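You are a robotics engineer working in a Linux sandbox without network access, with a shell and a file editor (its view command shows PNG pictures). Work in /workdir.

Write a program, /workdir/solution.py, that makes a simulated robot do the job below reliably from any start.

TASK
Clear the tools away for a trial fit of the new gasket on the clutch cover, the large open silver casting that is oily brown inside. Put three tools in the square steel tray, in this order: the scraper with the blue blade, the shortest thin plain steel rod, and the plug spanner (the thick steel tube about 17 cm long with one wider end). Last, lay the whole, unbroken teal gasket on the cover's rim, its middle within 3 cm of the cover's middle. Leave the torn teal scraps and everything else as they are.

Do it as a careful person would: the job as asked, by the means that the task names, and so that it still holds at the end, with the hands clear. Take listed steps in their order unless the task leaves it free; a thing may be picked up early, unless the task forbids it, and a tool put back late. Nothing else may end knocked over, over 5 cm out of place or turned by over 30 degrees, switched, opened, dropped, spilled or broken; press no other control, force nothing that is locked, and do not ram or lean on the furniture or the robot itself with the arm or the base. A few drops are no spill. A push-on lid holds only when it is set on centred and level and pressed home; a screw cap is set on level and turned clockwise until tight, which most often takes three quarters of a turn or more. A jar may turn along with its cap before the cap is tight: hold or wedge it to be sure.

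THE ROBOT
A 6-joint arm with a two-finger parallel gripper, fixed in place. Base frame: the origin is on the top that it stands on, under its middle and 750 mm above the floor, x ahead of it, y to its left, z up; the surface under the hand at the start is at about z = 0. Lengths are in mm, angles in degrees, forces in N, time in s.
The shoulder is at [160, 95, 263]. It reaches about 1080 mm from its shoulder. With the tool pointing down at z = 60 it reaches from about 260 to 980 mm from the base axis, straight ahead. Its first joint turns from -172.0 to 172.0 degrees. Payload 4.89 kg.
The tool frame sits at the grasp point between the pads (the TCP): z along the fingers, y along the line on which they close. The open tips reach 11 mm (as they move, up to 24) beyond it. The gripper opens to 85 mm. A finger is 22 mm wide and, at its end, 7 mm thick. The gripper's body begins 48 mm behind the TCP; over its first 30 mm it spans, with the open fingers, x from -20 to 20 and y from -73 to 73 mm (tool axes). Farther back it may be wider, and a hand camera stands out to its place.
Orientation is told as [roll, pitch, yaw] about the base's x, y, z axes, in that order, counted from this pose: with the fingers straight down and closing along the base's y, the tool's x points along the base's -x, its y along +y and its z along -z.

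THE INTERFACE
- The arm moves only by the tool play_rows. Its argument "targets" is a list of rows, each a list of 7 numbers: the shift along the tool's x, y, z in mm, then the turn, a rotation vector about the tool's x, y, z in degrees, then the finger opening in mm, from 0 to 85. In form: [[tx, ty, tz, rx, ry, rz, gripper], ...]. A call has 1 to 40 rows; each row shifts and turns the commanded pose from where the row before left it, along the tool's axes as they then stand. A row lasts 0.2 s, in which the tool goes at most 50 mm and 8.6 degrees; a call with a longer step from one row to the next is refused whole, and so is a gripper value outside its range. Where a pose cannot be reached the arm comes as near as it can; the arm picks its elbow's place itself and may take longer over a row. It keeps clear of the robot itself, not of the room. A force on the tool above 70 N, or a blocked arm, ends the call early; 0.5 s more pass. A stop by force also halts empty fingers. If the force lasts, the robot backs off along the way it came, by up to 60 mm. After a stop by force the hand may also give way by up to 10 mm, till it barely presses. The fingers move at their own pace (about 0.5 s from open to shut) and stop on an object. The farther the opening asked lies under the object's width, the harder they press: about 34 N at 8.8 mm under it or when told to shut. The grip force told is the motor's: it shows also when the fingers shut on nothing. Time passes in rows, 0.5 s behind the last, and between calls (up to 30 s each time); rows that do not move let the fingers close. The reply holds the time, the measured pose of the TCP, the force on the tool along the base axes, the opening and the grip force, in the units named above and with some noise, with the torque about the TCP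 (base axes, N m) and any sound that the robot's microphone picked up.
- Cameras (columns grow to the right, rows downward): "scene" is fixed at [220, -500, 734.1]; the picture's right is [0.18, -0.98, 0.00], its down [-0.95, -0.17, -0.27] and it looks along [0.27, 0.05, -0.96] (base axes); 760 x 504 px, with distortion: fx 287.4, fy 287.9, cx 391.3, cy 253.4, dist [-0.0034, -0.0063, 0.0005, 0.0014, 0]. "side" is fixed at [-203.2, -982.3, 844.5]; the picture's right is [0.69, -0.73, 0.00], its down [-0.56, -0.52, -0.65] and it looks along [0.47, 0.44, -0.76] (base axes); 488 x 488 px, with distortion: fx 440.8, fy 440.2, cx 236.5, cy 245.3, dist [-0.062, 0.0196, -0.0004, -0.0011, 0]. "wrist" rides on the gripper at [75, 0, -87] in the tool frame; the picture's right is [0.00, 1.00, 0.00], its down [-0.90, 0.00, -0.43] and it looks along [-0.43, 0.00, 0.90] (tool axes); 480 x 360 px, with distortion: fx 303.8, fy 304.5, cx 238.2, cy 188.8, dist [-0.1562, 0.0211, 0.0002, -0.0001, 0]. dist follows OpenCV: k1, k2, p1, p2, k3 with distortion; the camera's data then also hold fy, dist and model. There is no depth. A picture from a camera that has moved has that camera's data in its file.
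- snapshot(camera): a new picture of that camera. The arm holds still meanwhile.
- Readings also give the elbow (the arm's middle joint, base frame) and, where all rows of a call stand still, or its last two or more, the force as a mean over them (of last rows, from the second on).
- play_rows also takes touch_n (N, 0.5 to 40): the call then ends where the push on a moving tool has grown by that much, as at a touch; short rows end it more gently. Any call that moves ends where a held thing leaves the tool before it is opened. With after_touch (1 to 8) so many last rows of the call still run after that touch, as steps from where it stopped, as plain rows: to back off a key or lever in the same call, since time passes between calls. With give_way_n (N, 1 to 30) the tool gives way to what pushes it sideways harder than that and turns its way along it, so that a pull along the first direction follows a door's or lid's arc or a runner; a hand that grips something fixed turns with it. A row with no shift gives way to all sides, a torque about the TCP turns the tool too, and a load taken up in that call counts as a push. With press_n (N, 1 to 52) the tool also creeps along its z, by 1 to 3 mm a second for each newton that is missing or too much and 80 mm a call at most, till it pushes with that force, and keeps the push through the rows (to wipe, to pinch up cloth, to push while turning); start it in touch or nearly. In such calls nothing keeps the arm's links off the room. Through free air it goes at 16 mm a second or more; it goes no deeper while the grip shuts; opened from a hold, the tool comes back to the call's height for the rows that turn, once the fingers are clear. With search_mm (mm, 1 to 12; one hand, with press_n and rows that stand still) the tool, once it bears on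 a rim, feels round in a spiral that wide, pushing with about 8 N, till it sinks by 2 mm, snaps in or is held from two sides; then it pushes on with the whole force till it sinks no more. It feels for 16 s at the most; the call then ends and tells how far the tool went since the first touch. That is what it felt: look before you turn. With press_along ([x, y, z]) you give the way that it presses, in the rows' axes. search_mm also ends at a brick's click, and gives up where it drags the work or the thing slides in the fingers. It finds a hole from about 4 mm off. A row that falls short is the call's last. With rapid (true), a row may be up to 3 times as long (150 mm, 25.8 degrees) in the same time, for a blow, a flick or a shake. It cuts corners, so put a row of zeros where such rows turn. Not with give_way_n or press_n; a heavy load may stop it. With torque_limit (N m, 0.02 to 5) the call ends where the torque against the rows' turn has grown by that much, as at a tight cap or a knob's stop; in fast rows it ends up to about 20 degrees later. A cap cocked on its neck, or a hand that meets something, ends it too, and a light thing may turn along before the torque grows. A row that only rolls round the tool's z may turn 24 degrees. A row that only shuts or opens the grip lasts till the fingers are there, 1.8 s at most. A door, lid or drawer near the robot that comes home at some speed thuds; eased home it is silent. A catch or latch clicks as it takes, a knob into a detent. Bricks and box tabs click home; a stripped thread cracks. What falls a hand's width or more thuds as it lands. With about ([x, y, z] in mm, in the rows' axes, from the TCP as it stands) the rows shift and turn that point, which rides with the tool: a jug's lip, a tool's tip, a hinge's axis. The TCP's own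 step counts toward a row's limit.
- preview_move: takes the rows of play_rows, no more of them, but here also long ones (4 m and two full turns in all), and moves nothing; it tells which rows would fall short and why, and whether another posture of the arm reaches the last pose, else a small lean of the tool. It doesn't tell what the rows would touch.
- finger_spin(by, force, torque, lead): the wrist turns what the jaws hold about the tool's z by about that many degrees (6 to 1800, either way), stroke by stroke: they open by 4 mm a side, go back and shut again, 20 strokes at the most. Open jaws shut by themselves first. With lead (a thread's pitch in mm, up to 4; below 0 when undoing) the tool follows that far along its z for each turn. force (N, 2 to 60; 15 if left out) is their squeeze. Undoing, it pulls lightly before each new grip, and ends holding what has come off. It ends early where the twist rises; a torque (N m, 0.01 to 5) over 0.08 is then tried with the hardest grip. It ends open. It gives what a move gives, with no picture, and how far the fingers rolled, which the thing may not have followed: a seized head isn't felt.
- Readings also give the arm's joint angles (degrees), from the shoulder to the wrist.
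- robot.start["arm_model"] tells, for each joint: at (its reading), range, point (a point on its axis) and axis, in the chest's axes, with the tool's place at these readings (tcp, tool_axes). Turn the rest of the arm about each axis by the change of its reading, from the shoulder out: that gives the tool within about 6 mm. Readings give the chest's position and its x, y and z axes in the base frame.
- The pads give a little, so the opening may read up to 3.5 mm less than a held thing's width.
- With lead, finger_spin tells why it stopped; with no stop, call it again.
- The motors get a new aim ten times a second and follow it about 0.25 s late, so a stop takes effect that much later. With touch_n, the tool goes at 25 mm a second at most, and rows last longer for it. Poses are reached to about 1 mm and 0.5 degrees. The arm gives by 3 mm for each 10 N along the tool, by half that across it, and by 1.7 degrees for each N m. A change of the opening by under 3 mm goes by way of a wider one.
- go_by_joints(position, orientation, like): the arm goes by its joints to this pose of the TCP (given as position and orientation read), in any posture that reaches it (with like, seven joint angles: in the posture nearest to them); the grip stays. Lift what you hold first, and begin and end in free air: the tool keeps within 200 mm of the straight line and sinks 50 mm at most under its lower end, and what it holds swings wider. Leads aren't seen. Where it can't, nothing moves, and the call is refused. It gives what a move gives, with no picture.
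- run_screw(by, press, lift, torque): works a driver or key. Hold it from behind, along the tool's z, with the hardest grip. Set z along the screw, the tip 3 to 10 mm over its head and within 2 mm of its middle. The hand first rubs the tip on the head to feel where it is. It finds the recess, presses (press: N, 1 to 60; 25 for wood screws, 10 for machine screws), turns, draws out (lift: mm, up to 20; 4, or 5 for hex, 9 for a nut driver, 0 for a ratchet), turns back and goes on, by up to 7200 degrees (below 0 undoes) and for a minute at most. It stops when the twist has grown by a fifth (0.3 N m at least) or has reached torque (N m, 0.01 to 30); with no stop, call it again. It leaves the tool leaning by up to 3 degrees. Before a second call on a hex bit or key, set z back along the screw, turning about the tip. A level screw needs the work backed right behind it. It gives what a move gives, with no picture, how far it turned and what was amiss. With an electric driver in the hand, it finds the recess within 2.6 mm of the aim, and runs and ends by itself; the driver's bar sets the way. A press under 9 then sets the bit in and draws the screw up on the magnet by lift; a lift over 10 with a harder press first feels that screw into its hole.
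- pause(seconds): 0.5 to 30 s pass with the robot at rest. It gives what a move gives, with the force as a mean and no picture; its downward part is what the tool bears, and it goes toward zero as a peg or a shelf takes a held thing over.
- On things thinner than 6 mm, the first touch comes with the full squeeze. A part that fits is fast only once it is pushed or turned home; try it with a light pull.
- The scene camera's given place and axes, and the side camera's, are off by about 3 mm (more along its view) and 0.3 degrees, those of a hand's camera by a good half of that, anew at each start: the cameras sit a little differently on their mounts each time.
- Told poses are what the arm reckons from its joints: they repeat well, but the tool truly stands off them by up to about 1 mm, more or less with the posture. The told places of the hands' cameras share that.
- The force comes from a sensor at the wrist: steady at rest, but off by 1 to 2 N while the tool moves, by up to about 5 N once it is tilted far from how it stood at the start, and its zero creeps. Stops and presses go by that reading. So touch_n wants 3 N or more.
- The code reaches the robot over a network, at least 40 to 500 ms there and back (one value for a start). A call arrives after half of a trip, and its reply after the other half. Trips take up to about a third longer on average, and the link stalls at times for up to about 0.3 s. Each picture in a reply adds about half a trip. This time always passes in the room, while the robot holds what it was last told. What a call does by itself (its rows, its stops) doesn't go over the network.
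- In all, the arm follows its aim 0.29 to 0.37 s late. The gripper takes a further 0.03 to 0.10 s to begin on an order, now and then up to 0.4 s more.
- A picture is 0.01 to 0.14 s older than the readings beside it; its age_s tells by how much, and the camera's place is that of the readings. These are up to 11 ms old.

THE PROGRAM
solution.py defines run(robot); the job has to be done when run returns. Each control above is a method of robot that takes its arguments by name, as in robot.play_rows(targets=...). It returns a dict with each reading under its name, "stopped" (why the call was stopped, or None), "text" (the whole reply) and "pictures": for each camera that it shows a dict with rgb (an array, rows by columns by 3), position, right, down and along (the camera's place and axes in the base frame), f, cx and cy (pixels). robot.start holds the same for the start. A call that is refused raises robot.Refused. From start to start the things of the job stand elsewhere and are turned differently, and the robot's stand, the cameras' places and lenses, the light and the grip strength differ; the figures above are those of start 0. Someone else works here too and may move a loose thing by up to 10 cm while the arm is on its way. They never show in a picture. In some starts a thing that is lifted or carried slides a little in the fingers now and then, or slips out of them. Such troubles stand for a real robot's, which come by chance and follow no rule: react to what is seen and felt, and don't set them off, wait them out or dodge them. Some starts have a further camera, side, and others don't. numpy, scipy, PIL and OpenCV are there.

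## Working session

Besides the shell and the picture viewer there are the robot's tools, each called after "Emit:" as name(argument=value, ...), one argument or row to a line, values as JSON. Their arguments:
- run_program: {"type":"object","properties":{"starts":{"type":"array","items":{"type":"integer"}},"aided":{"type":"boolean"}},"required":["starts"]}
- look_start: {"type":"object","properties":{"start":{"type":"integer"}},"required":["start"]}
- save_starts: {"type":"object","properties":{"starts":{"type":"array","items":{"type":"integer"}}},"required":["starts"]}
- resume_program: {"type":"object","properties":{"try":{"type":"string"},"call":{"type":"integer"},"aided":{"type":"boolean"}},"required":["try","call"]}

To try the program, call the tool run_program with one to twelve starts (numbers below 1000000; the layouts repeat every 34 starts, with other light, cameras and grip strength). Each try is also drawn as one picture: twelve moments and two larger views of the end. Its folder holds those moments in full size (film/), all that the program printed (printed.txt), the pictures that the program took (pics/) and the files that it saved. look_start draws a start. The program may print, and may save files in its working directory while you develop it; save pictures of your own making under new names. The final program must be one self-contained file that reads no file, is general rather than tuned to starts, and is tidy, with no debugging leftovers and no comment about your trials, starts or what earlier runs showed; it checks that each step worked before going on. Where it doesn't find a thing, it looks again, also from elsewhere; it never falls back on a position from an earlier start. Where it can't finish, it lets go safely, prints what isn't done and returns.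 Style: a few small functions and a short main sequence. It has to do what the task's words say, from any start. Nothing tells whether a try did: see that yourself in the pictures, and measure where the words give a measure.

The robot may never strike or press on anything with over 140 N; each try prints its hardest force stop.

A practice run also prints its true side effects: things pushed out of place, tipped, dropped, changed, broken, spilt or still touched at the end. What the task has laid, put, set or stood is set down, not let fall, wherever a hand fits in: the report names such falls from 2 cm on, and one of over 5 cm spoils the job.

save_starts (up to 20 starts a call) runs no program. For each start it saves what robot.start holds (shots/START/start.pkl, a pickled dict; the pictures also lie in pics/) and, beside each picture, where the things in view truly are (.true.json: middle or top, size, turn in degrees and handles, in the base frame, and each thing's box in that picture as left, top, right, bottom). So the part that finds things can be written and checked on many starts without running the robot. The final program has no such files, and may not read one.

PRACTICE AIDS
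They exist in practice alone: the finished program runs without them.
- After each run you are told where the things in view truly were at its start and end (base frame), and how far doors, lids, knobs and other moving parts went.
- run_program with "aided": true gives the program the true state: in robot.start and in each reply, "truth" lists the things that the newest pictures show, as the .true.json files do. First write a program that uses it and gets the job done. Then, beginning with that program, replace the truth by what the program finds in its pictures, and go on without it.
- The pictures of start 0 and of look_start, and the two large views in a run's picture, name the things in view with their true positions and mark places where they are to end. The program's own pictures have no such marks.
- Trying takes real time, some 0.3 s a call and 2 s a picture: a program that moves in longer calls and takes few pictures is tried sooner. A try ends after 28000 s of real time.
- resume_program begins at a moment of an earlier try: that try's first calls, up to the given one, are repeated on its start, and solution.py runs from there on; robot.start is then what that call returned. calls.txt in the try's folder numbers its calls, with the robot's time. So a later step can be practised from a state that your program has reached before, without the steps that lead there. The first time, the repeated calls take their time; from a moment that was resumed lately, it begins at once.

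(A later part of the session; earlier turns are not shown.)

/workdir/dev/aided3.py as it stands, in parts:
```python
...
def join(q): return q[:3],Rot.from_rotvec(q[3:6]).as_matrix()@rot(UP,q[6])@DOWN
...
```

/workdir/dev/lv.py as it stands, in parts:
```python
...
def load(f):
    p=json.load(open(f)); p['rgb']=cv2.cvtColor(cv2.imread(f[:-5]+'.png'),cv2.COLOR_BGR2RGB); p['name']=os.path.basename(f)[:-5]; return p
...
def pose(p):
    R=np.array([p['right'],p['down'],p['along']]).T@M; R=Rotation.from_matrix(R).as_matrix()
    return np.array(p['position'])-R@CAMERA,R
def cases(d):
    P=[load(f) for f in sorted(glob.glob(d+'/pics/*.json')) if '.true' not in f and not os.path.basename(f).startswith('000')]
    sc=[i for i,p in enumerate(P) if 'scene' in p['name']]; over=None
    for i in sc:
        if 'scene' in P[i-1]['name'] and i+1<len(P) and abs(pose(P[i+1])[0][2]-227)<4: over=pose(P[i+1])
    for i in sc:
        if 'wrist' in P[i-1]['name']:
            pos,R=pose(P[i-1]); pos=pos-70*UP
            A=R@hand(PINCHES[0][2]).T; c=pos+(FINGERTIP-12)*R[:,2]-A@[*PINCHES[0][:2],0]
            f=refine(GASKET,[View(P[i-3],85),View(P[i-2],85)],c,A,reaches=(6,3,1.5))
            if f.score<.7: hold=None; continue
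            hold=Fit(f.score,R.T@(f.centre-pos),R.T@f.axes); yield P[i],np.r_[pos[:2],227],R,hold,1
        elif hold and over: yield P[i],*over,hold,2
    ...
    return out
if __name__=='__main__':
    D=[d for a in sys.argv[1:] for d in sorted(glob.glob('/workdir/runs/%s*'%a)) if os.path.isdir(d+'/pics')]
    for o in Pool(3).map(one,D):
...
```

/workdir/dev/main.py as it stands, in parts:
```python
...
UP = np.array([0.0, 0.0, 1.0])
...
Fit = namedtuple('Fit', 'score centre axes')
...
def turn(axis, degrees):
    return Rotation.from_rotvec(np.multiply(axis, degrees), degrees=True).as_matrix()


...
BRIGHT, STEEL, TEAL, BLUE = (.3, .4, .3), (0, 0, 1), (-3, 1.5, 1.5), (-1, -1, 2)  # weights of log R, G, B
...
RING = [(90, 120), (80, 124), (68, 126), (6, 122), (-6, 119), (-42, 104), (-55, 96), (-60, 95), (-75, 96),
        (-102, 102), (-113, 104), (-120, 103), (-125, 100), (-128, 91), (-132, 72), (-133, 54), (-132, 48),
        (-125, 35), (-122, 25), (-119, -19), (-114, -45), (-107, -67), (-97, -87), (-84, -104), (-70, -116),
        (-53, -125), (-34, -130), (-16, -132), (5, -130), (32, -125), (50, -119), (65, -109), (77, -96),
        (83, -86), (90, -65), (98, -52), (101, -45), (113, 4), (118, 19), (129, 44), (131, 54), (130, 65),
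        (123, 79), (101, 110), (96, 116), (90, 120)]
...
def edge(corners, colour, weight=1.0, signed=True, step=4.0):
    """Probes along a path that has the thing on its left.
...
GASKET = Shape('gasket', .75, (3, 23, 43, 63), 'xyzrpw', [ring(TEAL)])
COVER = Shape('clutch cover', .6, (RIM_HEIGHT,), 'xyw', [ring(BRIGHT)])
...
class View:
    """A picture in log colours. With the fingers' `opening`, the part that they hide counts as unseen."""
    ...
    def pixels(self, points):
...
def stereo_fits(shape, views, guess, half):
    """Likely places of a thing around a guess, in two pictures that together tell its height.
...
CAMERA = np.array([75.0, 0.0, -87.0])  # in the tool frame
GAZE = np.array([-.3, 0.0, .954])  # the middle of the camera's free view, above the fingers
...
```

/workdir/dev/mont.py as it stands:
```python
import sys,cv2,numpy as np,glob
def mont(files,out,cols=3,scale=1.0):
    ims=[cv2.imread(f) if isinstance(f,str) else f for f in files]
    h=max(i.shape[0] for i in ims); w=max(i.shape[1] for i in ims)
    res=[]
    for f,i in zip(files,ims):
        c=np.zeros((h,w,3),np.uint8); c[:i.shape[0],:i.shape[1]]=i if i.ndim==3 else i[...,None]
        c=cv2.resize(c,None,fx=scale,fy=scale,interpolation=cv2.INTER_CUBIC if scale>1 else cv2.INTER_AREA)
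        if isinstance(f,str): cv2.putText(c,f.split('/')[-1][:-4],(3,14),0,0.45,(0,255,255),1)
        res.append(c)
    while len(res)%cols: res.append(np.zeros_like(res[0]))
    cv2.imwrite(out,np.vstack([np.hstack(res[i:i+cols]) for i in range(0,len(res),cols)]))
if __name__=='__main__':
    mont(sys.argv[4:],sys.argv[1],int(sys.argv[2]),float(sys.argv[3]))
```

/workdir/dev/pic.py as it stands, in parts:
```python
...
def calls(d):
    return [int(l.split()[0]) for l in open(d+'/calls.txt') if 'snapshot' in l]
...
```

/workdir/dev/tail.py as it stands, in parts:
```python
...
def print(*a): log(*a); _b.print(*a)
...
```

Emit:
run_program(
  starts=[307,310,313,316,319,321,322,325,328,331,334,337],
)

```text
start 307: the program ran to its end; ended at 290 s after 124 calls; force stops 0; side effects: none; picture: runs/023_start307/film.png
truly, at the start (base frame, mm): blue plastic scraper middle [415.0, -194.0, 73.0], turned -45.0 degrees; steel soaking tray middle [257.0, -882.0, 20.0], turned -96.0 degrees; short steel bar middle [471.0, -129.0, 24.0], turned -49.0 degrees; long plug spanner middle [597.0, -486.0, 10.0], turned -45.0 degrees; new cover gasket middle [88.0, -457.0, 43.0], turned -45.0 degrees; clutch cover middle [454.0, -147.0, 31.0], turned -45.0 degrees; rubber mallet middle [92.0, -445.0, 29.0], turned -45.0 degrees; small nut middle [290.0, -497.0, 3.0], turned -35.0 degrees; socket extension bar middle [418.0, -568.0, 13.0], turned -45.0 degrees; clutch hub middle [436.0, -342.0, 16.0], turned -45.0 degrees; gasket scrap middle [239.0, -172.0, 1.0], turned -45.0 degrees; used clutch spring middle [483.0, -683.0, 12.0], turned -78.0 degrees; used clutch spring middle [507.0, -662.0, 20.0], turned -45.0 degrees
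truly, at the end (base frame, mm): blue plastic scraper middle [249.0, -880.0, 15.0], turned -51.0 degrees; steel soaking tray middle [257.0, -882.0, 20.0], turned -96.0 degrees; short steel bar middle [284.0, -861.0, 9.0], turned -78.0 degrees; long plug spanner middle [282.0, -890.0, 24.0], turned -35.0 degrees; new cover gasket middle [465.0, -139.0, 63.0], turned -44.0 degrees; clutch cover middle [454.0, -147.0, 31.0], turned -45.0 degrees; folding footrest middle [604.0, -122.0, 303.0], turned to -0.0 degrees (shut 0.0, open 80.0); rear brake pedal middle [656.0, -247.0, 264.0], turned to -0.0 degrees (shut 0.0, open 11.0); clutch release lever middle [440.0, -15.0, 31.0], turned to -0.0 degrees (shut 0.0, open 35.0); gasket scrap middle [239.0, -172.0, 1.0], turned -45.0 degrees; black breather cover middle [256.0, -28.0, 10.0], turned -45.0 degrees; clutch hub middle [436.0, -342.0, 16.0], turned -45.0 degrees; torn gasket strip middle [359.0, 64.0, 1.0], turned -45.0 degrees
truly, parts that move: folding footrest turns from 0 (shut) to 80 (open) degrees: -0 at the start, -0 to -0 on the way, -0 at the end; rear brake pedal turns from 0 (shut) to 11 (open) degrees: -0 at the start, -0 to -0 on the way, -0 at the end; clutch release lever turns from 0 (shut) to 35 (open) degrees: -0 at the start, -0 to -0 on the way, -0 at the end; yellow oil pump gear turns from 0 (shut) to 360 (open) degrees: 0 at the start, 0 to 0 on the way, 0 at the end
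Done: put the scraper in the tray
Done: put the short rod in the tray
Done: put the plug spanner in the tray
Done: lay the gasket on the cover

start 310: the program ran to its end; ended at 255 s after 124 calls; force stops 0; side effects: none; picture: runs/023_start310/film.png
truly, at the start (base frame, mm): blue plastic scraper middle [416.0, -264.0, 73.0], turned -45.0 degrees; steel soaking tray middle [237.0, -903.0, 20.0], turned -146.0 degrees; short steel bar middle [471.0, -200.0, 24.0], turned -49.0 degrees; long plug spanner middle [597.0, -556.0, 10.0], turned -45.0 degrees; new cover gasket middle [88.0, -528.0, 43.0], turned -45.0 degrees; clutch cover middle [454.0, -218.0, 31.0], turned -45.0 degrees; folding footrest middle [604.0, -193.0, 303.0], turned to -0.0 degrees (shut 0.0, open 80.0); rear brake pedal middle [656.0, -317.0, 264.0], turned to -0.0 degrees (shut 0.0, open 11.0); yellow oil pump gear middle [855.0, -335.0, 278.0], turned to 0.0 degrees (shut 0.0, open 360.0); dried mud crumb middle [697.0, -225.0, 4.0], turned -45.0 degrees; orange drain basin middle [813.0, -246.0, 43.0], turned -45.0 degrees; clutch release lever middle [440.0, -85.0, 31.0], turned to -0.0 degrees (shut 0.0, open 35.0); dried mud crumb middle [674.0, -376.0, 3.0], turned 5.0 degrees; clutch hub middle [436.0, -413.0, 16.0], turned -45.0 degrees; T-handle socket wrench middle [575.0, -514.0, 7.0], turned -45.0 degrees; thin gasket shred middle [637.0, -488.0, 1.0], turned -45.0 degrees
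truly, at the end (base frame, mm): blue plastic scraper middle [242.0, -898.0, 15.0], turned -103.0 degrees; steel soaking tray middle [237.0, -903.0, 20.0], turned -145.0 degrees; short steel bar middle [201.0, -895.0, 9.0], turned -129.0 degrees; long plug spanner middle [219.0, -919.0, 26.0], turned 73.0 degrees; new cover gasket middle [463.0, -210.0, 63.0], turned -45.0 degrees; clutch cover middle [454.0, -217.0, 31.0], turned -45.0 degrees; folding footrest middle [604.0, -193.0, 303.0], turned to -0.0 degrees (shut 0.0, open 80.0); rear brake pedal middle [656.0, -317.0, 264.0], turned to -0.0 degrees (shut 0.0, open 11.0); clutch release lever middle [440.0, -85.0, 31.0], turned to -0.0 degrees (shut 0.0, open 35.0); gasket scrap middle [239.0, -242.0, 1.0], turned -45.0 degrees; black breather cover middle [256.0, -99.0, 10.0], turned -45.0 degrees; clutch hub middle [436.0, -413.0, 16.0], turned -45.0 degrees; torn gasket strip middle [359.0, -7.0, 1.0], turned -45.0 degrees
truly, parts that move: folding footrest turns from 0 (shut) to 80 (open) degrees: -0 at the start, -0 to -0 on the way, -0 at the end; rear brake pedal turns from 0 (shut) to 11 (open) degrees: -0 at the start, -0 to -0 on the way, -0 at the end; yellow oil pump gear turns from 0 (shut) to 360 (open) degrees: 0 at the start, 0 to 0 on the way, 0 at the end; clutch release lever turns from 0 (shut) to 35 (open) degrees: -0 at the start, -0 to -0 on the way, -0 at the end; rear wheel turns from 0 (shut) to 360 (open) degrees: 0 at the start, 0 to 0 on the way, 0 at the end
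Done: put the scraper in the tray
Done: put the short rod in the tray
Done: put the plug spanner in the tray
Done: lay the gasket on the cover

start 313: the program ran to its end; ended at 256 s after 124 calls; force stops 0; side effects: none; picture: runs/023_start313/film.png
truly, at the start (base frame, mm): blue plastic scraper middle [451.0, -229.0, 73.0], turned -45.0 degrees; steel soaking tray middle [283.0, -847.0, 20.0], turned 145.0 degrees; short steel bar middle [506.0, -165.0, 24.0], turned -49.0 degrees; long plug spanner middle [632.0, -521.0, 10.0], turned -45.0 degrees; new cover gasket middle [123.0, -493.0, 43.0], turned -45.0 degrees; clutch cover middle [489.0, -182.0, 31.0], turned -45.0 degrees; folding footrest middle [639.0, -158.0, 303.0], turned to -0.0 degrees (shut 0.0, open 80.0); rear brake pedal middle [691.0, -282.0, 264.0], turned to -0.0 degrees (shut 0.0, open 11.0); clutch release lever middle [476.0, -50.0, 31.0], turned to -0.0 degrees (shut 0.0, open 35.0); torn gasket strip middle [394.0, 29.0, 1.0], turned -45.0 degrees; dried mud crumb middle [733.0, -190.0, 4.0], turned -45.0 degrees; rear wheel middle [625.0, 301.0, 322.0], turned to 0.0 degrees (shut 0.0, open 360.0); black breather cover middle [292.0, -64.0, 10.0], turned -45.0 degrees; orange drain basin middle [848.0, -211.0, 43.0], turned -45.0 degrees; yellow oil pump gear middle [891.0, -300.0, 278.0], turned to 0.0 degrees (shut 0.0, open 360.0); dried mud crumb middle [709.0, -341.0, 3.0], turned 5.0 degrees
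truly, at the end (base frame, mm): blue plastic scraper middle [286.0, -838.0, 15.0], turned -80.0 degrees; steel soaking tray middle [283.0, -847.0, 20.0], turned 145.0 degrees; short steel bar middle [246.0, -850.0, 9.0], turned -101.0 degrees; long plug spanner middle [273.0, -868.0, 26.0], turned 99.0 degrees; new cover gasket middle [501.0, -177.0, 63.0], turned -45.0 degrees; clutch cover middle [489.0, -182.0, 31.0], turned -45.0 degrees; folding footrest middle [639.0, -158.0, 303.0], turned to -0.0 degrees (shut 0.0, open 80.0); rear brake pedal middle [691.0, -282.0, 264.0], turned to -0.0 degrees (shut 0.0, open 11.0); clutch release lever middle [476.0, -50.0, 31.0], turned to -0.0 degrees (shut 0.0, open 35.0); gasket scrap middle [274.0, -207.0, 1.0], turned -45.0 degrees; black breather cover middle [292.0, -64.0, 10.0], turned -45.0 degrees; clutch hub middle [471.0, -378.0, 16.0], turned -45.0 degrees; torn gasket strip middle [394.0, 29.0, 1.0], turned -45.0 degrees
truly, parts that move: folding footrest turns from 0 (shut) to 80 (open) degrees: -0 at the start, -0 to -0 on the way, -0 at the end; rear brake pedal turns from 0 (shut) to 11 (open) degrees: -0 at the start, -0 to -0 on the way, -0 at the end; clutch release lever turns from 0 (shut) to 35 (open) degrees: -0 at the start, -0 to -0 on the way, -0 at the end; rear wheel turns from 0 (shut) to 360 (open) degrees: 0 at the start, 0 to 0 on the way, 0 at the end; yellow oil pump gear turns from 0 (shut) to 360 (open) degrees: 0 at the start, 0 to 0 on the way, 0 at the end
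Done: put the scraper in the tray
Done: put the short rod in the tray
Done: put the plug spanner in the tray
Done: lay the gasket on the cover

start 316: the program ran to its end; ended at 284 s after 124 calls; force stops 0; side effects: none; picture: runs/023_start316/film.png
truly, at the start (base frame, mm): blue plastic scraper middle [416.0, -264.0, 73.0], turned -45.0 degrees; steel soaking tray middle [345.0, -973.0, 20.0], turned -8.0 degrees; short steel bar middle [471.0, -200.0, 24.0], turned -49.0 degrees; long plug spanner middle [597.0, -556.0, 10.0], turned -45.0 degrees; new cover gasket middle [88.0, -528.0, 43.0], turned -45.0 degrees; clutch cover middle [454.0, -218.0, 31.0], turned -45.0 degrees; rubber mallet middle [92.0, -516.0, 29.0], turned -45.0 degrees; small nut middle [291.0, -568.0, 3.0], turned -35.0 degrees
truly, at the end (base frame, mm): blue plastic scraper middle [339.0, -972.0, 15.0], turned -50.0 degrees; steel soaking tray middle [345.0, -972.0, 20.0], turned -7.0 degrees; short steel bar middle [371.0, -952.0, 9.0], turned -80.0 degrees; long plug spanner middle [372.0, -981.0, 24.0], turned -35.0 degrees; new cover gasket middle [463.0, -211.0, 63.0], turned -45.0 degrees; clutch cover middle [454.0, -217.0, 31.0], turned -45.0 degrees; folding footrest middle [604.0, -193.0, 303.0], turned to -0.0 degrees (shut 0.0, open 80.0); rear brake pedal middle [656.0, -317.0, 264.0], turned to -0.0 degrees (shut 0.0, open 11.0); clutch release lever middle [440.0, -85.0, 31.0], turned to -0.0 degrees (shut 0.0, open 35.0); gasket scrap middle [239.0, -242.0, 1.0], turned -45.0 degrees; black breather cover middle [256.0, -99.0, 10.0], turned -45.0 degrees; clutch hub middle [436.0, -413.0, 16.0], turned -45.0 degrees; torn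 gasket strip middle [359.0, -7.0, 1.0], turned -45.0 degrees
truly, parts that move: folding footrest turns from 0 (shut) to 80 (open) degrees: -0 at the start, -0 to -0 on the way, -0 at the end; clutch release lever turns from 0 (shut) to 35 (open) degrees: -0 at the start, -0 to -0 on the way, -0 at the end; rear brake pedal turns from 0 (shut) to 11 (open) degrees: -0 at the start, -0 to -0 on the way, -0 at the end; rear wheel turns from 0 (shut) to 360 (open) degrees: 0 at the start, 0 to 0 on the way, 0 at the end
Done: put the scraper in the tray
Done: put the short rod in the tray
Done: put the plug spanner in the tray
Done: lay the gasket on the cover

start 319: the program ran to its end; ended at 272 s after 124 calls; force stops 0; side effects: none; picture: runs/023_start319/film.png
truly, at the start (base frame, mm): blue plastic scraper middle [451.0, -229.0, 73.0], turned -45.0 degrees; steel soaking tray middle [276.0, -867.0, 20.0], turned -68.0 degrees; short steel bar middle [506.0, -165.0, 24.0], turned -49.0 degrees; long plug spanner middle [632.0, -521.0, 10.0], turned -45.0 degrees; new cover gasket middle [123.0, -493.0, 43.0], turned -45.0 degrees; clutch cover middle [489.0, -182.0, 31.0], turned -45.0 degrees; rubber mallet middle [127.0, -481.0, 29.0], turned -45.0 degrees; small nut middle [326.0, -533.0, 3.0], turned -35.0 degrees; socket extension bar middle [453.0, -603.0, 13.0], turned -45.0 degrees; clutch hub middle [471.0, -378.0, 16.0], turned -45.0 degrees; gasket scrap middle [274.0, -207.0, 1.0], turned -45.0 degrees
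truly, at the end (base frame, mm): blue plastic scraper middle [281.0, -863.0, 15.0], turned -115.0 degrees; steel soaking tray middle [275.0, -867.0, 20.0], turned -68.0 degrees; short steel bar middle [243.0, -851.0, 9.0], turned -140.0 degrees; long plug spanner middle [251.0, -882.0, 26.0], turned 79.0 degrees; new cover gasket middle [499.0, -178.0, 63.0], turned -44.0 degrees; clutch cover middle [489.0, -183.0, 31.0], turned -45.0 degrees; folding footrest middle [639.0, -158.0, 303.0], turned to -0.0 degrees (shut 0.0, open 80.0); rear brake pedal middle [691.0, -282.0, 264.0], turned to -0.0 degrees (shut 0.0, open 11.0); clutch release lever middle [475.0, -50.0, 31.0], turned to -0.0 degrees (shut 0.0, open 35.0); gasket scrap middle [274.0, -207.0, 1.0], turned -45.0 degrees; black breather cover middle [292.0, -64.0, 10.0], turned -45.0 degrees; clutch hub middle [471.0, -378.0, 16.0], turned -45.0 degrees; torn gasket strip middle [394.0, 29.0, 1.0], turned -45.0 degrees
truly, parts that move: folding footrest turns from 0 (shut) to 80 (open) degrees: -0 at the start, -0 to -0 on the way, -0 at the end; clutch release lever turns from 0 (shut) to 35 (open) degrees: -0 at the start, -0 to -0 on the way, -0 at the end; rear brake pedal turns from 0 (shut) to 11 (open) degrees: -0 at the start, -0 to -0 on the way, -0 at the end
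Done: put the scraper in the tray
Done: put the short rod in the tray
Done: put the plug spanner in the tray
Done: lay the gasket on the cover

start 321: the program ran to its end; ended at 298 s after 144 calls; force stops 0; side effects: none; picture: runs/023_start321/film.png
truly, at the start (base frame, mm): blue plastic scraper middle [416.0, -264.0, 73.0], turned -45.0 degrees; steel soaking tray middle [271.0, -889.0, 20.0], turned 48.0 degrees; short steel bar middle [471.0, -200.0, 24.0], turned -49.0 degrees; long plug spanner middle [597.0, -556.0, 10.0], turned -45.0 degrees; new cover gasket middle [88.0, -528.0, 43.0], turned -45.0 degrees; clutch cover middle [454.0, -218.0, 31.0], turned -45.0 degrees; small nut middle [291.0, -568.0, 3.0], turned -35.0 degrees; rubber mallet middle [92.0, -516.0, 29.0], turned -45.0 degrees; socket extension bar middle [418.0, -639.0, 13.0], turned -45.0 degrees; clutch hub middle [436.0, -413.0, 16.0], turned -45.0 degrees; rear brake pedal middle [656.0, -317.0, 264.0], turned to -0.0 degrees (shut 0.0, open 11.0); used clutch spring middle [507.0, -733.0, 20.0], turned -45.0 degrees; used clutch spring middle [483.0, -754.0, 12.0], turned -78.0 degrees; steel socket middle [537.0, -704.0, 14.0], turned -118.0 degrees; used clutch spring middle [487.0, -773.0, 12.0], turned -78.0 degrees
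truly, at the end (base frame, mm): blue plastic scraper middle [275.0, -883.0, 15.0], turned -88.0 degrees; steel soaking tray middle [271.0, -890.0, 20.0], turned 48.0 degrees; short steel bar middle [235.0, -891.0, 9.0], turned -114.0 degrees; long plug spanner middle [259.0, -908.0, 27.0], turned 90.0 degrees; new cover gasket middle [466.0, -211.0, 63.0], turned -45.0 degrees; clutch cover middle [454.0, -218.0, 31.0], turned -45.0 degrees; folding footrest middle [604.0, -193.0, 303.0], turned to -0.0 degrees (shut 0.0, open 80.0); rear brake pedal middle [656.0, -317.0, 264.0], turned to -0.0 degrees (shut 0.0, open 11.0); clutch release lever middle [440.0, -85.0, 31.0], turned to -0.0 degrees (shut 0.0, open 35.0); gasket scrap middle [239.0, -242.0, 1.0], turned -45.0 degrees; black breather cover middle [256.0, -99.0, 10.0], turned -45.0 degrees; clutch hub middle [436.0, -413.0, 16.0], turned -45.0 degrees; torn gasket strip middle [359.0, -7.0, 1.0], turned -45.0 degrees
truly, parts that move: rear brake pedal turns from 0 (shut) to 11 (open) degrees: -0 at the start, -0 to -0 on the way, -0 at the end; folding footrest turns from 0 (shut) to 80 (open) degrees: -0 at the start, -0 to -0 on the way, -0 at the end; clutch release lever turns from 0 (shut) to 35 (open) degrees: -0 at the start, -0 to -0 on the way, -0 at the end; rear wheel turns from 0 (shut) to 360 (open) degrees: 0 at the start, 0 to 0 on the way, 0 at the end
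Done: put the scraper in the tray
Done: put the short rod in the tray
Done: put the plug spanner in the tray
Done: lay the gasket on the cover

start 322: the program ran to its end; ended at 257 s after 124 calls; force stops 0; side effects: none; picture: runs/023_start322/film.png
truly, at the start (base frame, mm): blue plastic scraper middle [451.0, -229.0, 73.0], turned -45.0 degrees; steel soaking tray middle [357.0, -969.0, 20.0], turned 105.0 degrees; short steel bar middle [507.0, -164.0, 24.0], turned -49.0 degrees; long plug spanner middle [632.0, -521.0, 10.0], turned -45.0 degrees; new cover gasket middle [124.0, -493.0, 43.0], turned -45.0 degrees; clutch cover middle [489.0, -182.0, 31.0], turned -45.0 degrees; clutch hub middle [471.0, -377.0, 16.0], turned -45.0 degrees; small nut middle [326.0, -533.0, 3.0], turned -35.0 degrees; socket extension bar middle [454.0, -603.0, 13.0], turned -45.0 degrees; rear brake pedal middle [691.0, -282.0, 264.0], turned to -0.0 degrees (shut 0.0, open 11.0); rubber mallet middle [127.0, -481.0, 29.0], turned -45.0 degrees; T-handle socket wrench middle [610.0, -478.0, 7.0], turned -45.0 degrees; gasket scrap middle [274.0, -207.0, 1.0], turned -45.0 degrees; folding footrest middle [639.0, -157.0, 303.0], turned to -0.0 degrees (shut 0.0, open 80.0); thin gasket shred middle [672.0, -453.0, 1.0], turned -45.0 degrees; steel socket middle [572.0, -669.0, 14.0], turned -118.0 degrees
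truly, at the end (base frame, mm): blue plastic scraper middle [347.0, -969.0, 15.0], turned -31.0 degrees; steel soaking tray middle [357.0, -969.0, 20.0], turned 105.0 degrees; short steel bar middle [372.0, -937.0, 9.0], turned -57.0 degrees; long plug spanner middle [380.0, -966.0, 25.0], turned -17.0 degrees; new cover gasket middle [499.0, -175.0, 63.0], turned -45.0 degrees; clutch cover middle [489.0, -182.0, 31.0], turned -45.0 degrees; folding footrest middle [639.0, -157.0, 303.0], turned to -0.0 degrees (shut 0.0, open 80.0); rear brake pedal middle [691.0, -282.0, 264.0], turned to -0.0 degrees (shut 0.0, open 11.0); clutch release lever middle [476.0, -50.0, 31.0], turned to -0.0 degrees (shut 0.0, open 35.0); gasket scrap middle [274.0, -207.0, 1.0], turned -45.0 degrees; black breather cover middle [292.0, -63.0, 10.0], turned -45.0 degrees; clutch hub middle [471.0, -377.0, 16.0], turned -45.0 degrees; torn gasket strip middle [394.0, 29.0, 1.0], turned -45.0 degrees
truly, parts that move: rear brake pedal turns from 0 (shut) to 11 (open) degrees: -0 at the start, -0 to -0 on the way, -0 at the end; folding footrest turns from 0 (shut) to 80 (open) degrees: -0 at the start, -0 to -0 on the way, -0 at the end; clutch release lever turns from 0 (shut) to 35 (open) degrees: -0 at the start, -0 to -0 on the way, -0 at the end; yellow oil pump gear turns from 0 (shut) to 360 (open) degrees: 0 at the start, 0 to 0 on the way, 0 at the end; rear wheel turns from 0 (shut) to 360 (open) degrees: 0 at the start, 0 to 0 on the way, 0 at the end
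Done: put the scraper in the tray
Done: put the short rod in the tray
Done: put the plug spanner in the tray
Done: lay the gasket on the cover

start 325: the program ran to its end; ended at 277 s after 124 calls; force stops 0; side effects: none; picture: runs/023_start325/film.png
truly, at the start (base frame, mm): blue plastic scraper middle [451.0, -229.0, 73.0], turned -45.0 degrees; steel soaking tray middle [313.0, -854.0, 20.0], turned 46.0 degrees; short steel bar middle [507.0, -164.0, 24.0], turned -49.0 degrees; long plug spanner middle [632.0, -521.0, 10.0], turned -45.0 degrees; new cover gasket middle [124.0, -493.0, 43.0], turned -45.0 degrees; clutch cover middle [489.0, -182.0, 31.0], turned -45.0 degrees; small nut middle [326.0, -533.0, 3.0], turned -35.0 degrees; rubber mallet middle [127.0, -481.0, 29.0], turned -45.0 degrees; clutch hub middle [471.0, -377.0, 16.0], turned -45.0 degrees; socket extension bar middle [454.0, -603.0, 13.0], turned -45.0 degrees; rear brake pedal middle [691.0, -282.0, 264.0], turned to -0.0 degrees (shut 0.0, open 11.0); gasket scrap middle [274.0, -207.0, 1.0], turned -45.0 degrees; folding footrest middle [639.0, -157.0, 303.0], turned to -0.0 degrees (shut 0.0, open 80.0); T-handle socket wrench middle [610.0, -478.0, 7.0], turned -45.0 degrees; used clutch spring middle [542.0, -698.0, 20.0], turned -45.0 degrees; steel socket middle [572.0, -669.0, 14.0], turned -118.0 degrees
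truly, at the end (base frame, mm): blue plastic scraper middle [315.0, -846.0, 15.0], turned -91.0 degrees; steel soaking tray middle [313.0, -854.0, 20.0], turned 46.0 degrees; short steel bar middle [278.0, -850.0, 9.0], turned -117.0 degrees; long plug spanner middle [298.0, -873.0, 27.0], turned 88.0 degrees; new cover gasket middle [499.0, -174.0, 63.0], turned -45.0 degrees; clutch cover middle [489.0, -182.0, 31.0], turned -45.0 degrees; folding footrest middle [639.0, -157.0, 303.0], turned to -0.0 degrees (shut 0.0, open 80.0); rear brake pedal middle [691.0, -282.0, 264.0], turned to -0.0 degrees (shut 0.0, open 11.0); clutch release lever middle [476.0, -50.0, 31.0], turned to -0.0 degrees (shut 0.0, open 35.0); gasket scrap middle [274.0, -207.0, 1.0], turned -45.0 degrees; black breather cover middle [292.0, -63.0, 10.0], turned -45.0 degrees; clutch hub middle [471.0, -377.0, 16.0], turned -45.0 degrees; torn gasket strip middle [394.0, 29.0, 1.0], turned -45.0 degrees
truly, parts that move: rear brake pedal turns from 0 (shut) to 11 (open) degrees: -0 at the start, -0 to -0 on the way, -0 at the end; folding footrest turns from 0 (shut) to 80 (open) degrees: -0 at the start, -0 to -0 on the way, -0 at the end; clutch release lever turns from 0 (shut) to 35 (open) degrees: -0 at the start, -0 to -0 on the way, -0 at the end; rear wheel turns from 0 (shut) to 360 (open) degrees: 0 at the start, 0 to 0 on the way, 0 at the end
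Done: put the scraper in the tray
Done: put the short rod in the tray
Done: put the plug spanner in the tray
Done: lay the gasket on the cover

start 328: the program ran to its end; ended at 261 s after 124 calls; force stops 0; side effects: none; picture: runs/023_start328/film.png
truly, at the start (base frame, mm): blue plastic scraper middle [415.0, -194.0, 73.0], turned -45.0 degrees; steel soaking tray middle [290.0, -839.0, 20.0], turned 156.0 degrees; short steel bar middle [471.0, -129.0, 24.0], turned -49.0 degrees; long plug spanner middle [597.0, -486.0, 10.0], turned -45.0 degrees; new cover gasket middle [88.0, -457.0, 43.0], turned -45.0 degrees; clutch cover middle [454.0, -147.0, 31.0], turned -45.0 degrees; folding footrest middle [604.0, -122.0, 303.0], turned to -0.0 degrees (shut 0.0, open 80.0); rear brake pedal middle [656.0, -247.0, 264.0], turned to -0.0 degrees (shut 0.0, open 11.0); clutch release lever middle [440.0, -15.0, 31.0], turned to -0.0 degrees (shut 0.0, open 35.0); dried mud crumb middle [697.0, -155.0, 4.0], turned -45.0 degrees; rear wheel middle [589.0, 336.0, 322.0], turned to 0.0 degrees (shut 0.0, open 360.0); orange drain basin middle [813.0, -176.0, 43.0], turned -45.0 degrees; yellow oil pump gear middle [855.0, -265.0, 278.0], turned to 0.0 degrees (shut 0.0, open 360.0); torn gasket strip middle [359.0, 64.0, 1.0], turned -45.0 degrees; dried mud crumb middle [673.0, -306.0, 3.0], turned 5.0 degrees
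truly, at the end (base frame, mm): blue plastic scraper middle [283.0, -834.0, 15.0], turned -68.0 degrees; steel soaking tray middle [290.0, -839.0, 20.0], turned 156.0 degrees; short steel bar middle [318.0, -825.0, 9.0], turned -90.0 degrees; long plug spanner middle [311.0, -854.0, 23.0], turned -53.0 degrees; new cover gasket middle [463.0, -142.0, 63.0], turned -45.0 degrees; clutch cover middle [454.0, -147.0, 31.0], turned -45.0 degrees; folding footrest middle [604.0, -122.0, 303.0], turned to -0.0 degrees (shut 0.0, open 80.0); rear brake pedal middle [656.0, -247.0, 264.0], turned to -0.0 degrees (shut 0.0, open 11.0); clutch release lever middle [440.0, -15.0, 31.0], turned to -0.0 degrees (shut 0.0, open 35.0); gasket scrap middle [239.0, -172.0, 1.0], turned -45.0 degrees; black breather cover middle [256.0, -28.0, 10.0], turned -45.0 degrees; clutch hub middle [436.0, -342.0, 16.0], turned -45.0 degrees; torn gasket strip middle [359.0, 64.0, 1.0], turned -45.0 degrees
truly, parts that move: folding footrest turns from 0 (shut) to 80 (open) degrees: -0 at the start, -0 to -0 on the way, -0 at the end; rear brake pedal turns from 0 (shut) to 11 (open) degrees: -0 at the start, -0 to -0 on the way, -0 at the end; clutch release lever turns from 0 (shut) to 35 (open) degrees: -0 at the start, -0 to -0 on the way, -0 at the end; rear wheel turns from 0 (shut) to 360 (open) degrees: 0 at the start, 0 to 0 on the way, 0 at the end; yellow oil pump gear turns from 0 (shut) to 360 (open) degrees: 0 at the start, 0 to 0 on the way, 0 at the end
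Done: put the scraper in the tray
Done: put the short rod in the tray
Done: put the plug spanner in the tray
Done: lay the gasket on the cover

start 331: the program ran to its end; ended at 265 s after 124 calls; force stops 0; side effects: none; picture: runs/023_start331/film.png
truly, at the start (base frame, mm): blue plastic scraper middle [451.0, -229.0, 73.0], turned -45.0 degrees; steel soaking tray middle [301.0, -894.0, 20.0], turned 151.0 degrees; short steel bar middle [507.0, -164.0, 24.0], turned -49.0 degrees; long plug spanner middle [632.0, -521.0, 10.0], turned -45.0 degrees; new cover gasket middle [124.0, -493.0, 43.0], turned -45.0 degrees; clutch cover middle [489.0, -182.0, 31.0], turned -45.0 degrees; rubber mallet middle [127.0, -481.0, 29.0], turned -45.0 degrees; small nut middle [326.0, -533.0, 3.0], turned -35.0 degrees; socket extension bar middle [454.0, -603.0, 13.0], turned -45.0 degrees
truly, at the end (base frame, mm): blue plastic scraper middle [295.0, -890.0, 15.0], turned -72.0 degrees; steel soaking tray middle [301.0, -894.0, 20.0], turned 151.0 degrees; short steel bar middle [332.0, -885.0, 9.0], turned -102.0 degrees; long plug spanner middle [322.0, -911.0, 24.0], turned -57.0 degrees; new cover gasket middle [497.0, -175.0, 63.0], turned -45.0 degrees; clutch cover middle [489.0, -182.0, 31.0], turned -45.0 degrees; folding footrest middle [639.0, -157.0, 303.0], turned to -0.0 degrees (shut 0.0, open 80.0); rear brake pedal middle [691.0, -282.0, 264.0], turned to -0.0 degrees (shut 0.0, open 11.0); clutch release lever middle [476.0, -50.0, 31.0], turned to -0.0 degrees (shut 0.0, open 35.0); gasket scrap middle [274.0, -207.0, 1.0], turned -45.0 degrees; black breather cover middle [292.0, -63.0, 10.0], turned -45.0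 degrees; clutch hub middle [471.0, -377.0, 16.0], turned -45.0 degrees; torn gasket strip middle [394.0, 29.0, 1.0], turned -45.0 degrees
truly, parts that move: folding footrest turns from 0 (shut) to 80 (open) degrees: -0 at the start, -0 to -0 on the way, -0 at the end; clutch release lever turns from 0 (shut) to 35 (open) degrees: -0 at the start, -0 to -0 on the way, -0 at the end; rear brake pedal turns from 0 (shut) to 11 (open) degrees: -0 at the start, -0 to -0 on the way, -0 at the end
Done: put the scraper in the tray
Done: put the short rod in the tray
Done: put the plug spanner in the tray
Done: lay the gasket on the cover

start 334: the program ran to its end; ended at 261 s after 124 calls; force stops 0; side effects: none; picture: runs/023_start334/film.png
truly, at the start (base frame, mm): blue plastic scraper middle [451.0, -229.0, 73.0], turned -45.0 degrees; steel soaking tray middle [390.0, -909.0, 20.0], turned -48.0 degrees; short steel bar middle [506.0, -165.0, 24.0], turned -49.0 degrees; long plug spanner middle [632.0, -521.0, 10.0], turned -45.0 degrees; new cover gasket middle [123.0, -493.0, 43.0], turned -45.0 degrees; clutch cover middle [489.0, -182.0, 31.0], turned -45.0 degrees; folding footrest middle [639.0, -158.0, 303.0], turned to -0.0 degrees (shut 0.0, open 80.0); rear brake pedal middle [691.0, -282.0, 264.0], turned to -0.0 degrees (shut 0.0, open 11.0); clutch hub middle [471.0, -378.0, 16.0], turned -45.0 degrees; clutch release lever middle [476.0, -50.0, 31.0], turned to -0.0 degrees (shut 0.0, open 35.0); gasket scrap middle [274.0, -207.0, 1.0], turned -45.0 degrees; T-handle socket wrench middle [610.0, -479.0, 7.0], turned -45.0 degrees; thin gasket shred middle [672.0, -453.0, 1.0], turned -45.0 degrees; black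 breather cover middle [292.0, -64.0, 10.0], turned -45.0 degrees; yellow oil pump gear middle [891.0, -300.0, 278.0], turned to 0.0 degrees (shut 0.0, open 360.0); small nut middle [326.0, -533.0, 3.0], turned -35.0 degrees
truly, at the end (base frame, mm): blue plastic scraper middle [394.0, -903.0, 15.0], turned -95.0 degrees; steel soaking tray middle [390.0, -909.0, 20.0], turned -48.0 degrees; short steel bar middle [355.0, -901.0, 9.0], turned -120.0 degrees; long plug spanner middle [374.0, -926.0, 27.0], turned 83.0 degrees; new cover gasket middle [501.0, -177.0, 63.0], turned -45.0 degrees; clutch cover middle [489.0, -182.0, 31.0], turned -45.0 degrees; folding footrest middle [639.0, -158.0, 303.0], turned to -0.0 degrees (shut 0.0, open 80.0); rear brake pedal middle [691.0, -282.0, 264.0], turned to -0.0 degrees (shut 0.0, open 11.0); clutch release lever middle [476.0, -50.0, 31.0], turned to -0.0 degrees (shut 0.0, open 35.0); gasket scrap middle [274.0, -207.0, 1.0], turned -45.0 degrees; black breather cover middle [292.0, -64.0, 10.0], turned -45.0 degrees; clutch hub middle [471.0, -378.0, 16.0], turned -45.0 degrees; torn gasket strip middle [394.0, 29.0, 1.0], turned -45.0 degrees
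truly, parts that move: folding footrest turns from 0 (shut) to 80 (open) degrees: -0 at the start, -0 to -0 on the way, -0 at the end; rear brake pedal turns from 0 (shut) to 11 (open) degrees: -0 at the start, -0 to -0 on the way, -0 at the end; clutch release lever turns from 0 (shut) to 35 (open) degrees: -0 at the start, -0 to -0 on the way, -0 at the end; yellow oil pump gear turns from 0 (shut) to 360 (open) degrees: 0 at the start, 0 to 0 on the way, 0 at the end; rear wheel turns from 0 (shut) to 360 (open) degrees: 0 at the start, 0 to 0 on the way, 0 at the end
Done: put the scraper in the tray
Done: put the short rod in the tray
Done: put the plug spanner in the tray
Done: lay the gasket on the cover

start 337: the program ran to its end; ended at 264 s after 124 calls; force stops 0; side effects: none; picture: runs/023_start337/film.png
truly, at the start (base frame, mm): blue plastic scraper middle [416.0, -194.0, 73.0], turned -45.0 degrees; steel soaking tray middle [362.0, -946.0, 20.0], turned 173.0 degrees; short steel bar middle [471.0, -129.0, 24.0], turned -49.0 degrees; long plug spanner middle [597.0, -485.0, 10.0], turned -45.0 degrees; new cover gasket middle [88.0, -457.0, 43.0], turned -45.0 degrees; clutch cover middle [454.0, -147.0, 31.0], turned -45.0 degrees; small nut middle [291.0, -497.0, 3.0], turned -35.0 degrees; rubber mallet middle [92.0, -445.0, 29.0], turned -45.0 degrees; clutch hub middle [436.0, -342.0, 16.0], turned -45.0 degrees; socket extension bar middle [418.0, -568.0, 13.0], turned -45.0 degrees; rear brake pedal middle [656.0, -246.0, 264.0], turned to -0.0 degrees (shut 0.0, open 11.0); gasket scrap middle [239.0, -171.0, 1.0], turned -45.0 degrees; folding footrest middle [604.0, -122.0, 303.0], turned to -0.0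 degrees (shut 0.0, open 80.0)
truly, at the end (base frame, mm): blue plastic scraper middle [355.0, -947.0, 15.0], turned -50.0 degrees; steel soaking tray middle [362.0, -946.0, 20.0], turned 173.0 degrees; short steel bar middle [388.0, -923.0, 9.0], turned -80.0 degrees; long plug spanner middle [387.0, -954.0, 25.0], turned -33.0 degrees; new cover gasket middle [464.0, -141.0, 63.0], turned -45.0 degrees; clutch cover middle [454.0, -147.0, 31.0], turned -45.0 degrees; folding footrest middle [604.0, -122.0, 303.0], turned to -0.0 degrees (shut 0.0, open 80.0); rear brake pedal middle [656.0, -246.0, 264.0], turned to -0.0 degrees (shut 0.0, open 11.0); clutch release lever middle [440.0, -14.0, 31.0], turned to -0.0 degrees (shut 0.0, open 35.0); gasket scrap middle [239.0, -171.0, 1.0], turned -45.0 degrees; black breather cover middle [256.0, -28.0, 10.0], turned -45.0 degrees; clutch hub middle [436.0, -342.0, 16.0], turned -45.0 degrees; torn gasket strip middle [359.0, 64.0, 1.0], turned -45.0 degrees
truly, parts that move: rear brake pedal turns from 0 (shut) to 11 (open) degrees: -0 at the start, -0 to -0 on the way, -0 at the end; folding footrest turns from 0 (shut) to 80 (open) degrees: -0 at the start, -0 to -0 on the way, -0 at the end; clutch release lever turns from 0 (shut) to 35 (open) degrees: -0 at the start, -0 to -0 on the way, -0 at the end
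Done: put the scraper in the tray
Done: put the short rod in the tray
Done: put the plug spanner in the tray
Done: lay the gasket on the cover
```

```bash
cd /workdir; md5sum solution.py dev/main.py runs/023_start321/solution.py; grep -nE "open\(|truth|import json|pickle" solution.py; python3 - <<'E'
import sys,glob; sys.path.insert(0,'dev')
import cv2
from mont import mont
ims=[]
for d in sorted(glob.glob('runs/023_*')):
    P=sorted(glob.glob(d+'/pics/*_wrist.png'))
    tray=P[-10] if not d.endswith('321') else None
    if tray is None: print([p[-13:-10] for p in P]); tray=P[-10]
    for f in (tray,P[-1]):
        im=cv2.imread(f); cv2.putText(im,d[-3:],(6,34),0,1.1,(0,255,255),2); ims.append(im)
mont(ims,'view/p.png',6,.52)
def kinds(d): return ''.join('s' if 'snapshot' in l else 'm' for l in open(d+'/calls.txt') if l[0].isdigit())
print(kinds('runs/023_start321')); print(kinds('runs/023_start322'))
E
```

```text
7b3c8d077242ac038b5c0a53d4a14e82  solution.py
7b3c8d077242ac038b5c0a53d4a14e82  dev/main.py
7b3c8d077242ac038b5c0a53d4a14e82  runs/023_start321/solution.py
['000', '002', '005', '007', '010', '013', '015', '018', '020', '022', '030', '038', '040', '043', '045', '048', '050', '053', '055', '057', '060', '062', '066', '074', '082', '084', '086', '089', '091', '093', '096', '098', '102', '109', '116', '118', '121', '123', '125', '128', '131', '133', '135', '137', '140', '142', '144', '146', '148', '151', '154', '156', '158', '166', '172', '174']
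msmsmsmsmsmsmsmsmsmmmmmsmmmmmsmsmsmsmsmsmsmsmsmsmsmmsmmmmmsmmmmmsmsmsmsmsmsmsmsmmsmmmmmsmmmmmsmsmsmsmsmsmsmsmsmsmsmsmsmsmsmsmsmsmsmmmsmssmmmmsms
msmsmsmsmsmsmsmsmsmmmmmsmmmmmsmsmsmsmsmsmsmsmsmsmsmmsmmmmmsmmmmmsmsmsmsmsmsmsmsmmsmmmmmsmmmmmsmsmsmsmsmsmsmsmsmmmsmssmmmmsms
```

View /workdir/view/p.png

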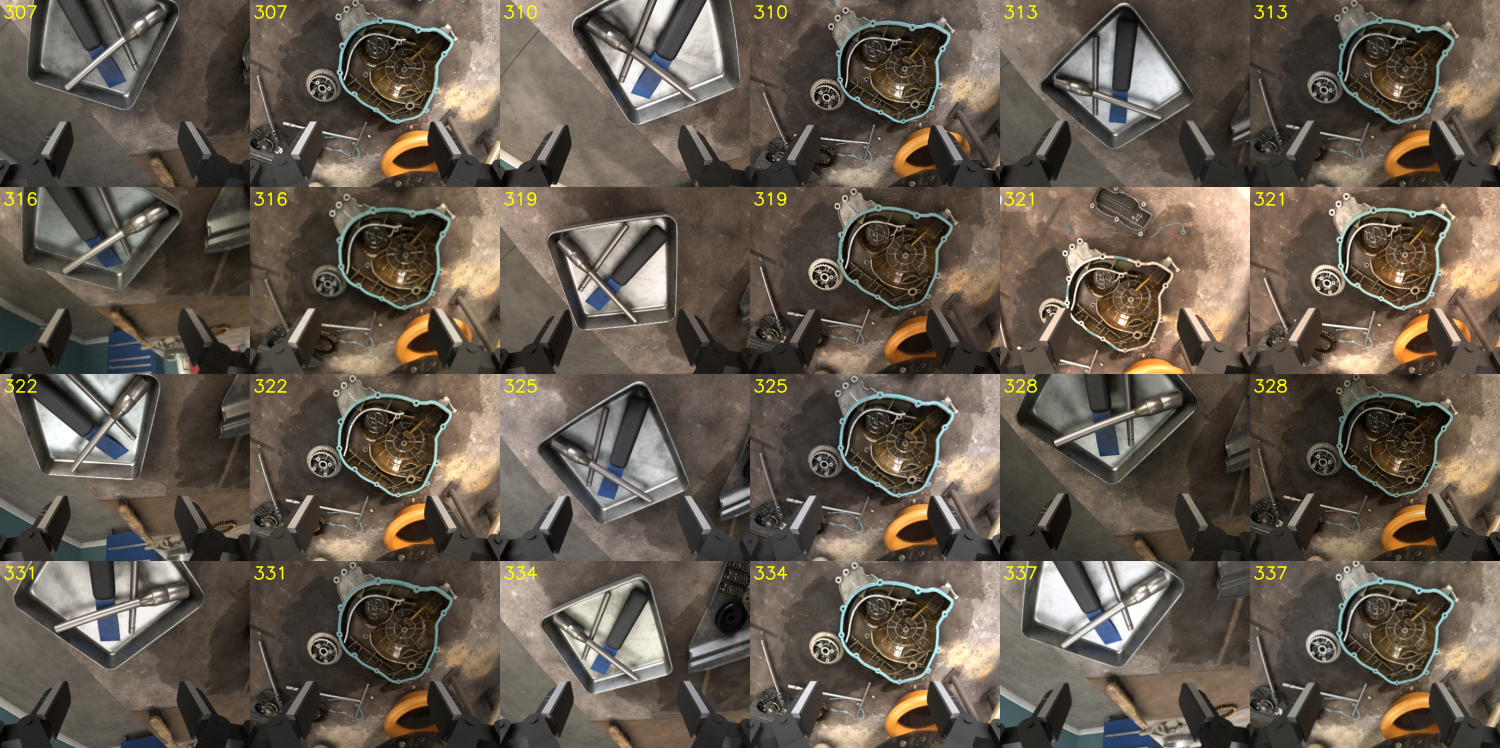

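```bash
cd /workdir; python3 dev/mont.py view/p.png 6 0.52 $(for n in 116 118 121 123 125 128 131 133 135 137 140 142 144 146 148 151 154 156; do echo runs/023_start321/pics/${n}_wrist.png; done); cat > dev/re321.py <<'E'
from lv import *
d='/workdir/runs/023_start321/pics/%03d_wrist.json'
V=lambda n: View(load(d%n),85)
for name,sh,c,yaw,pairs in (('cover',COVER,[465.7,-213.8,62.5],-45,[(125,128),(131,133)]),('gasket',GASKET,[88,-528,43],-45,[(131,133),(135,137),(154,156)])):
    for a,b in pairs:
        vs=[V(a),V(b)]; f=stereo_fits(sh,vs,Fit(1,np.array(c,float),turn(UP,yaw)),50)[0]
        strip=f.centre+edge(RING,TEAL)[None,:,:3]@f.axes.T; t=[]
        for v in vs:
            u,w,s=v.pixels(strip); t.extend(cv2.remap(v.image,u,w,cv2.INTER_LINEAR)[s]@TEAL)
        print(name,a,b,round(f.score,2),f.centre.round(),'tint',np.median(t).round(2) if t else None)
E
cd dev; python3 re321.py
```

```text
cover 125 128 0.94 [ 466. -211.   62.] tint -0.32
cover 131 133 0.06 [ 428. -241.   62.] tint -0.71
gasket 131 133 0.97 [  90. -529.   42.] tint 0.28
gasket 135 137 0.19 [  87. -515.   44.] tint 0.39
gasket 154 156 0.98 [  90. -530.   41.] tint 0.42
```

View /workdir/view/p.png

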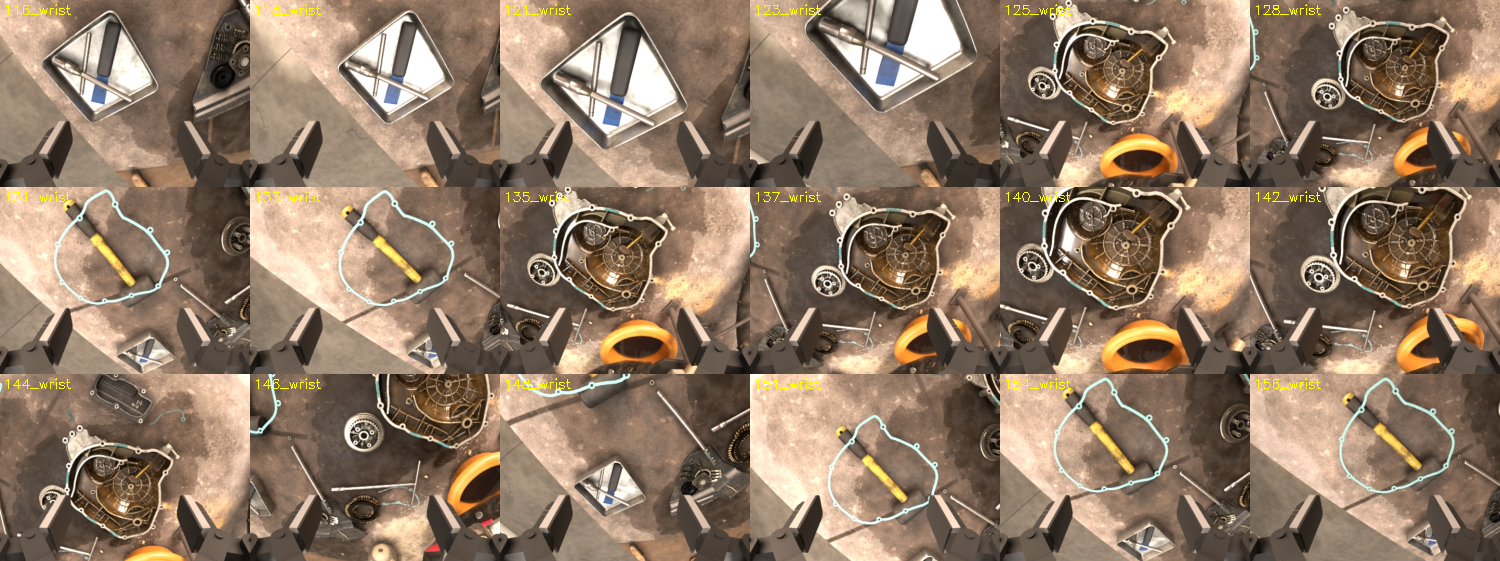

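```bash
cd /workdir; cat > dev/tint.py <<'E'
from lv import *
import pickle
def one(d):
    F=[f for f in sorted(glob.glob(d+'/pics/*.json')) if '.true' not in f]
    sc=[i for i,f in enumerate(F) if 'scene' in os.path.basename(f) and not os.path.basename(f).startswith('000')]
    if not sc: return []
    i=sc[0]; out=[]
    for kind,sh,idx,z in (('gasket',GASKET,(i-3,i-2),43),('cover',COVER,(i-5,i-4),62.5),('laid',GASKET,(-2,-1),63)):
        vs=[View(load(F[k]),85) for k in idx]
        if any('wrist' not in v.picture['name'] for v in vs): continue
        c=np.mean([pose(v.picture)[0]+pose(v.picture)[1]@(CAMERA+(150+1.7*sh.radius)*GAZE) for v in vs],0); c[2]=z
        f=stereo_fits(sh,vs,Fit(1,c,turn(UP,-45)),50)[0]
        if f.score<.75: continue
        strip=f.centre+edge(RING,TEAL)[None,:,:3]@f.axes.T; t=[]; rel=[]; 
        for v in vs:
            u,w,s=v.pixels(strip); x=cv2.remap(v.image,u,w,cv2.INTER_LINEAR)[s]@TEAL; t.extend(x); rel.extend(x-np.median(v.image@TEAL))
        out.append((kind,d[-12:],np.median(t),np.median(rel)))
    return out
if __name__=='__main__':
    D=[d for a in sys.argv[1:] for d in sorted(glob.glob('/workdir/runs/%s*'%a)) if os.path.isdir(d+'/pics')]
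    R=sum(Pool(3).map(one,D),[]); pickle.dump(R,open('tint.pkl','wb'))
    for k in ('gasket','laid','cover'):
        for j,n in ((2,'abs'),(3,'rel')):
            v=np.sort([r[j] for r in R if r[0]==k]); print(k,n,len(v),v[:4].round(2),np.median(v).round(2),v[-4:].round(2))
E
cd dev; time timeout 560 python3 tint.py 019 020 021 023 018 017
```

```text
gasket abs 44 [0.35 0.37 0.42 0.5 ] 0.71 [0.83 0.89 0.92 0.92]
gasket rel 44 [0.95 0.98 1.   1.02] 1.13 [1.17 1.17 1.17 1.17]
laid abs 44 [-0.01  0.39  0.44  0.53] 0.75 [0.85 0.89 0.9  0.92]
laid rel 44 [0.28 1.17 1.18 1.19] 1.26 [1.29 1.29 1.3  1.3 ]
cover abs 43 [-0.53 -0.43 -0.4  -0.35] -0.2 [-0.05 -0.05 -0.02 -0.  ]
cover rel 43 [0.28 0.28 0.28 0.29] 0.31 [0.34 0.34 0.36 0.38]
real	0m59.314s
user	1m53.245s
sys	0m2.361s
```

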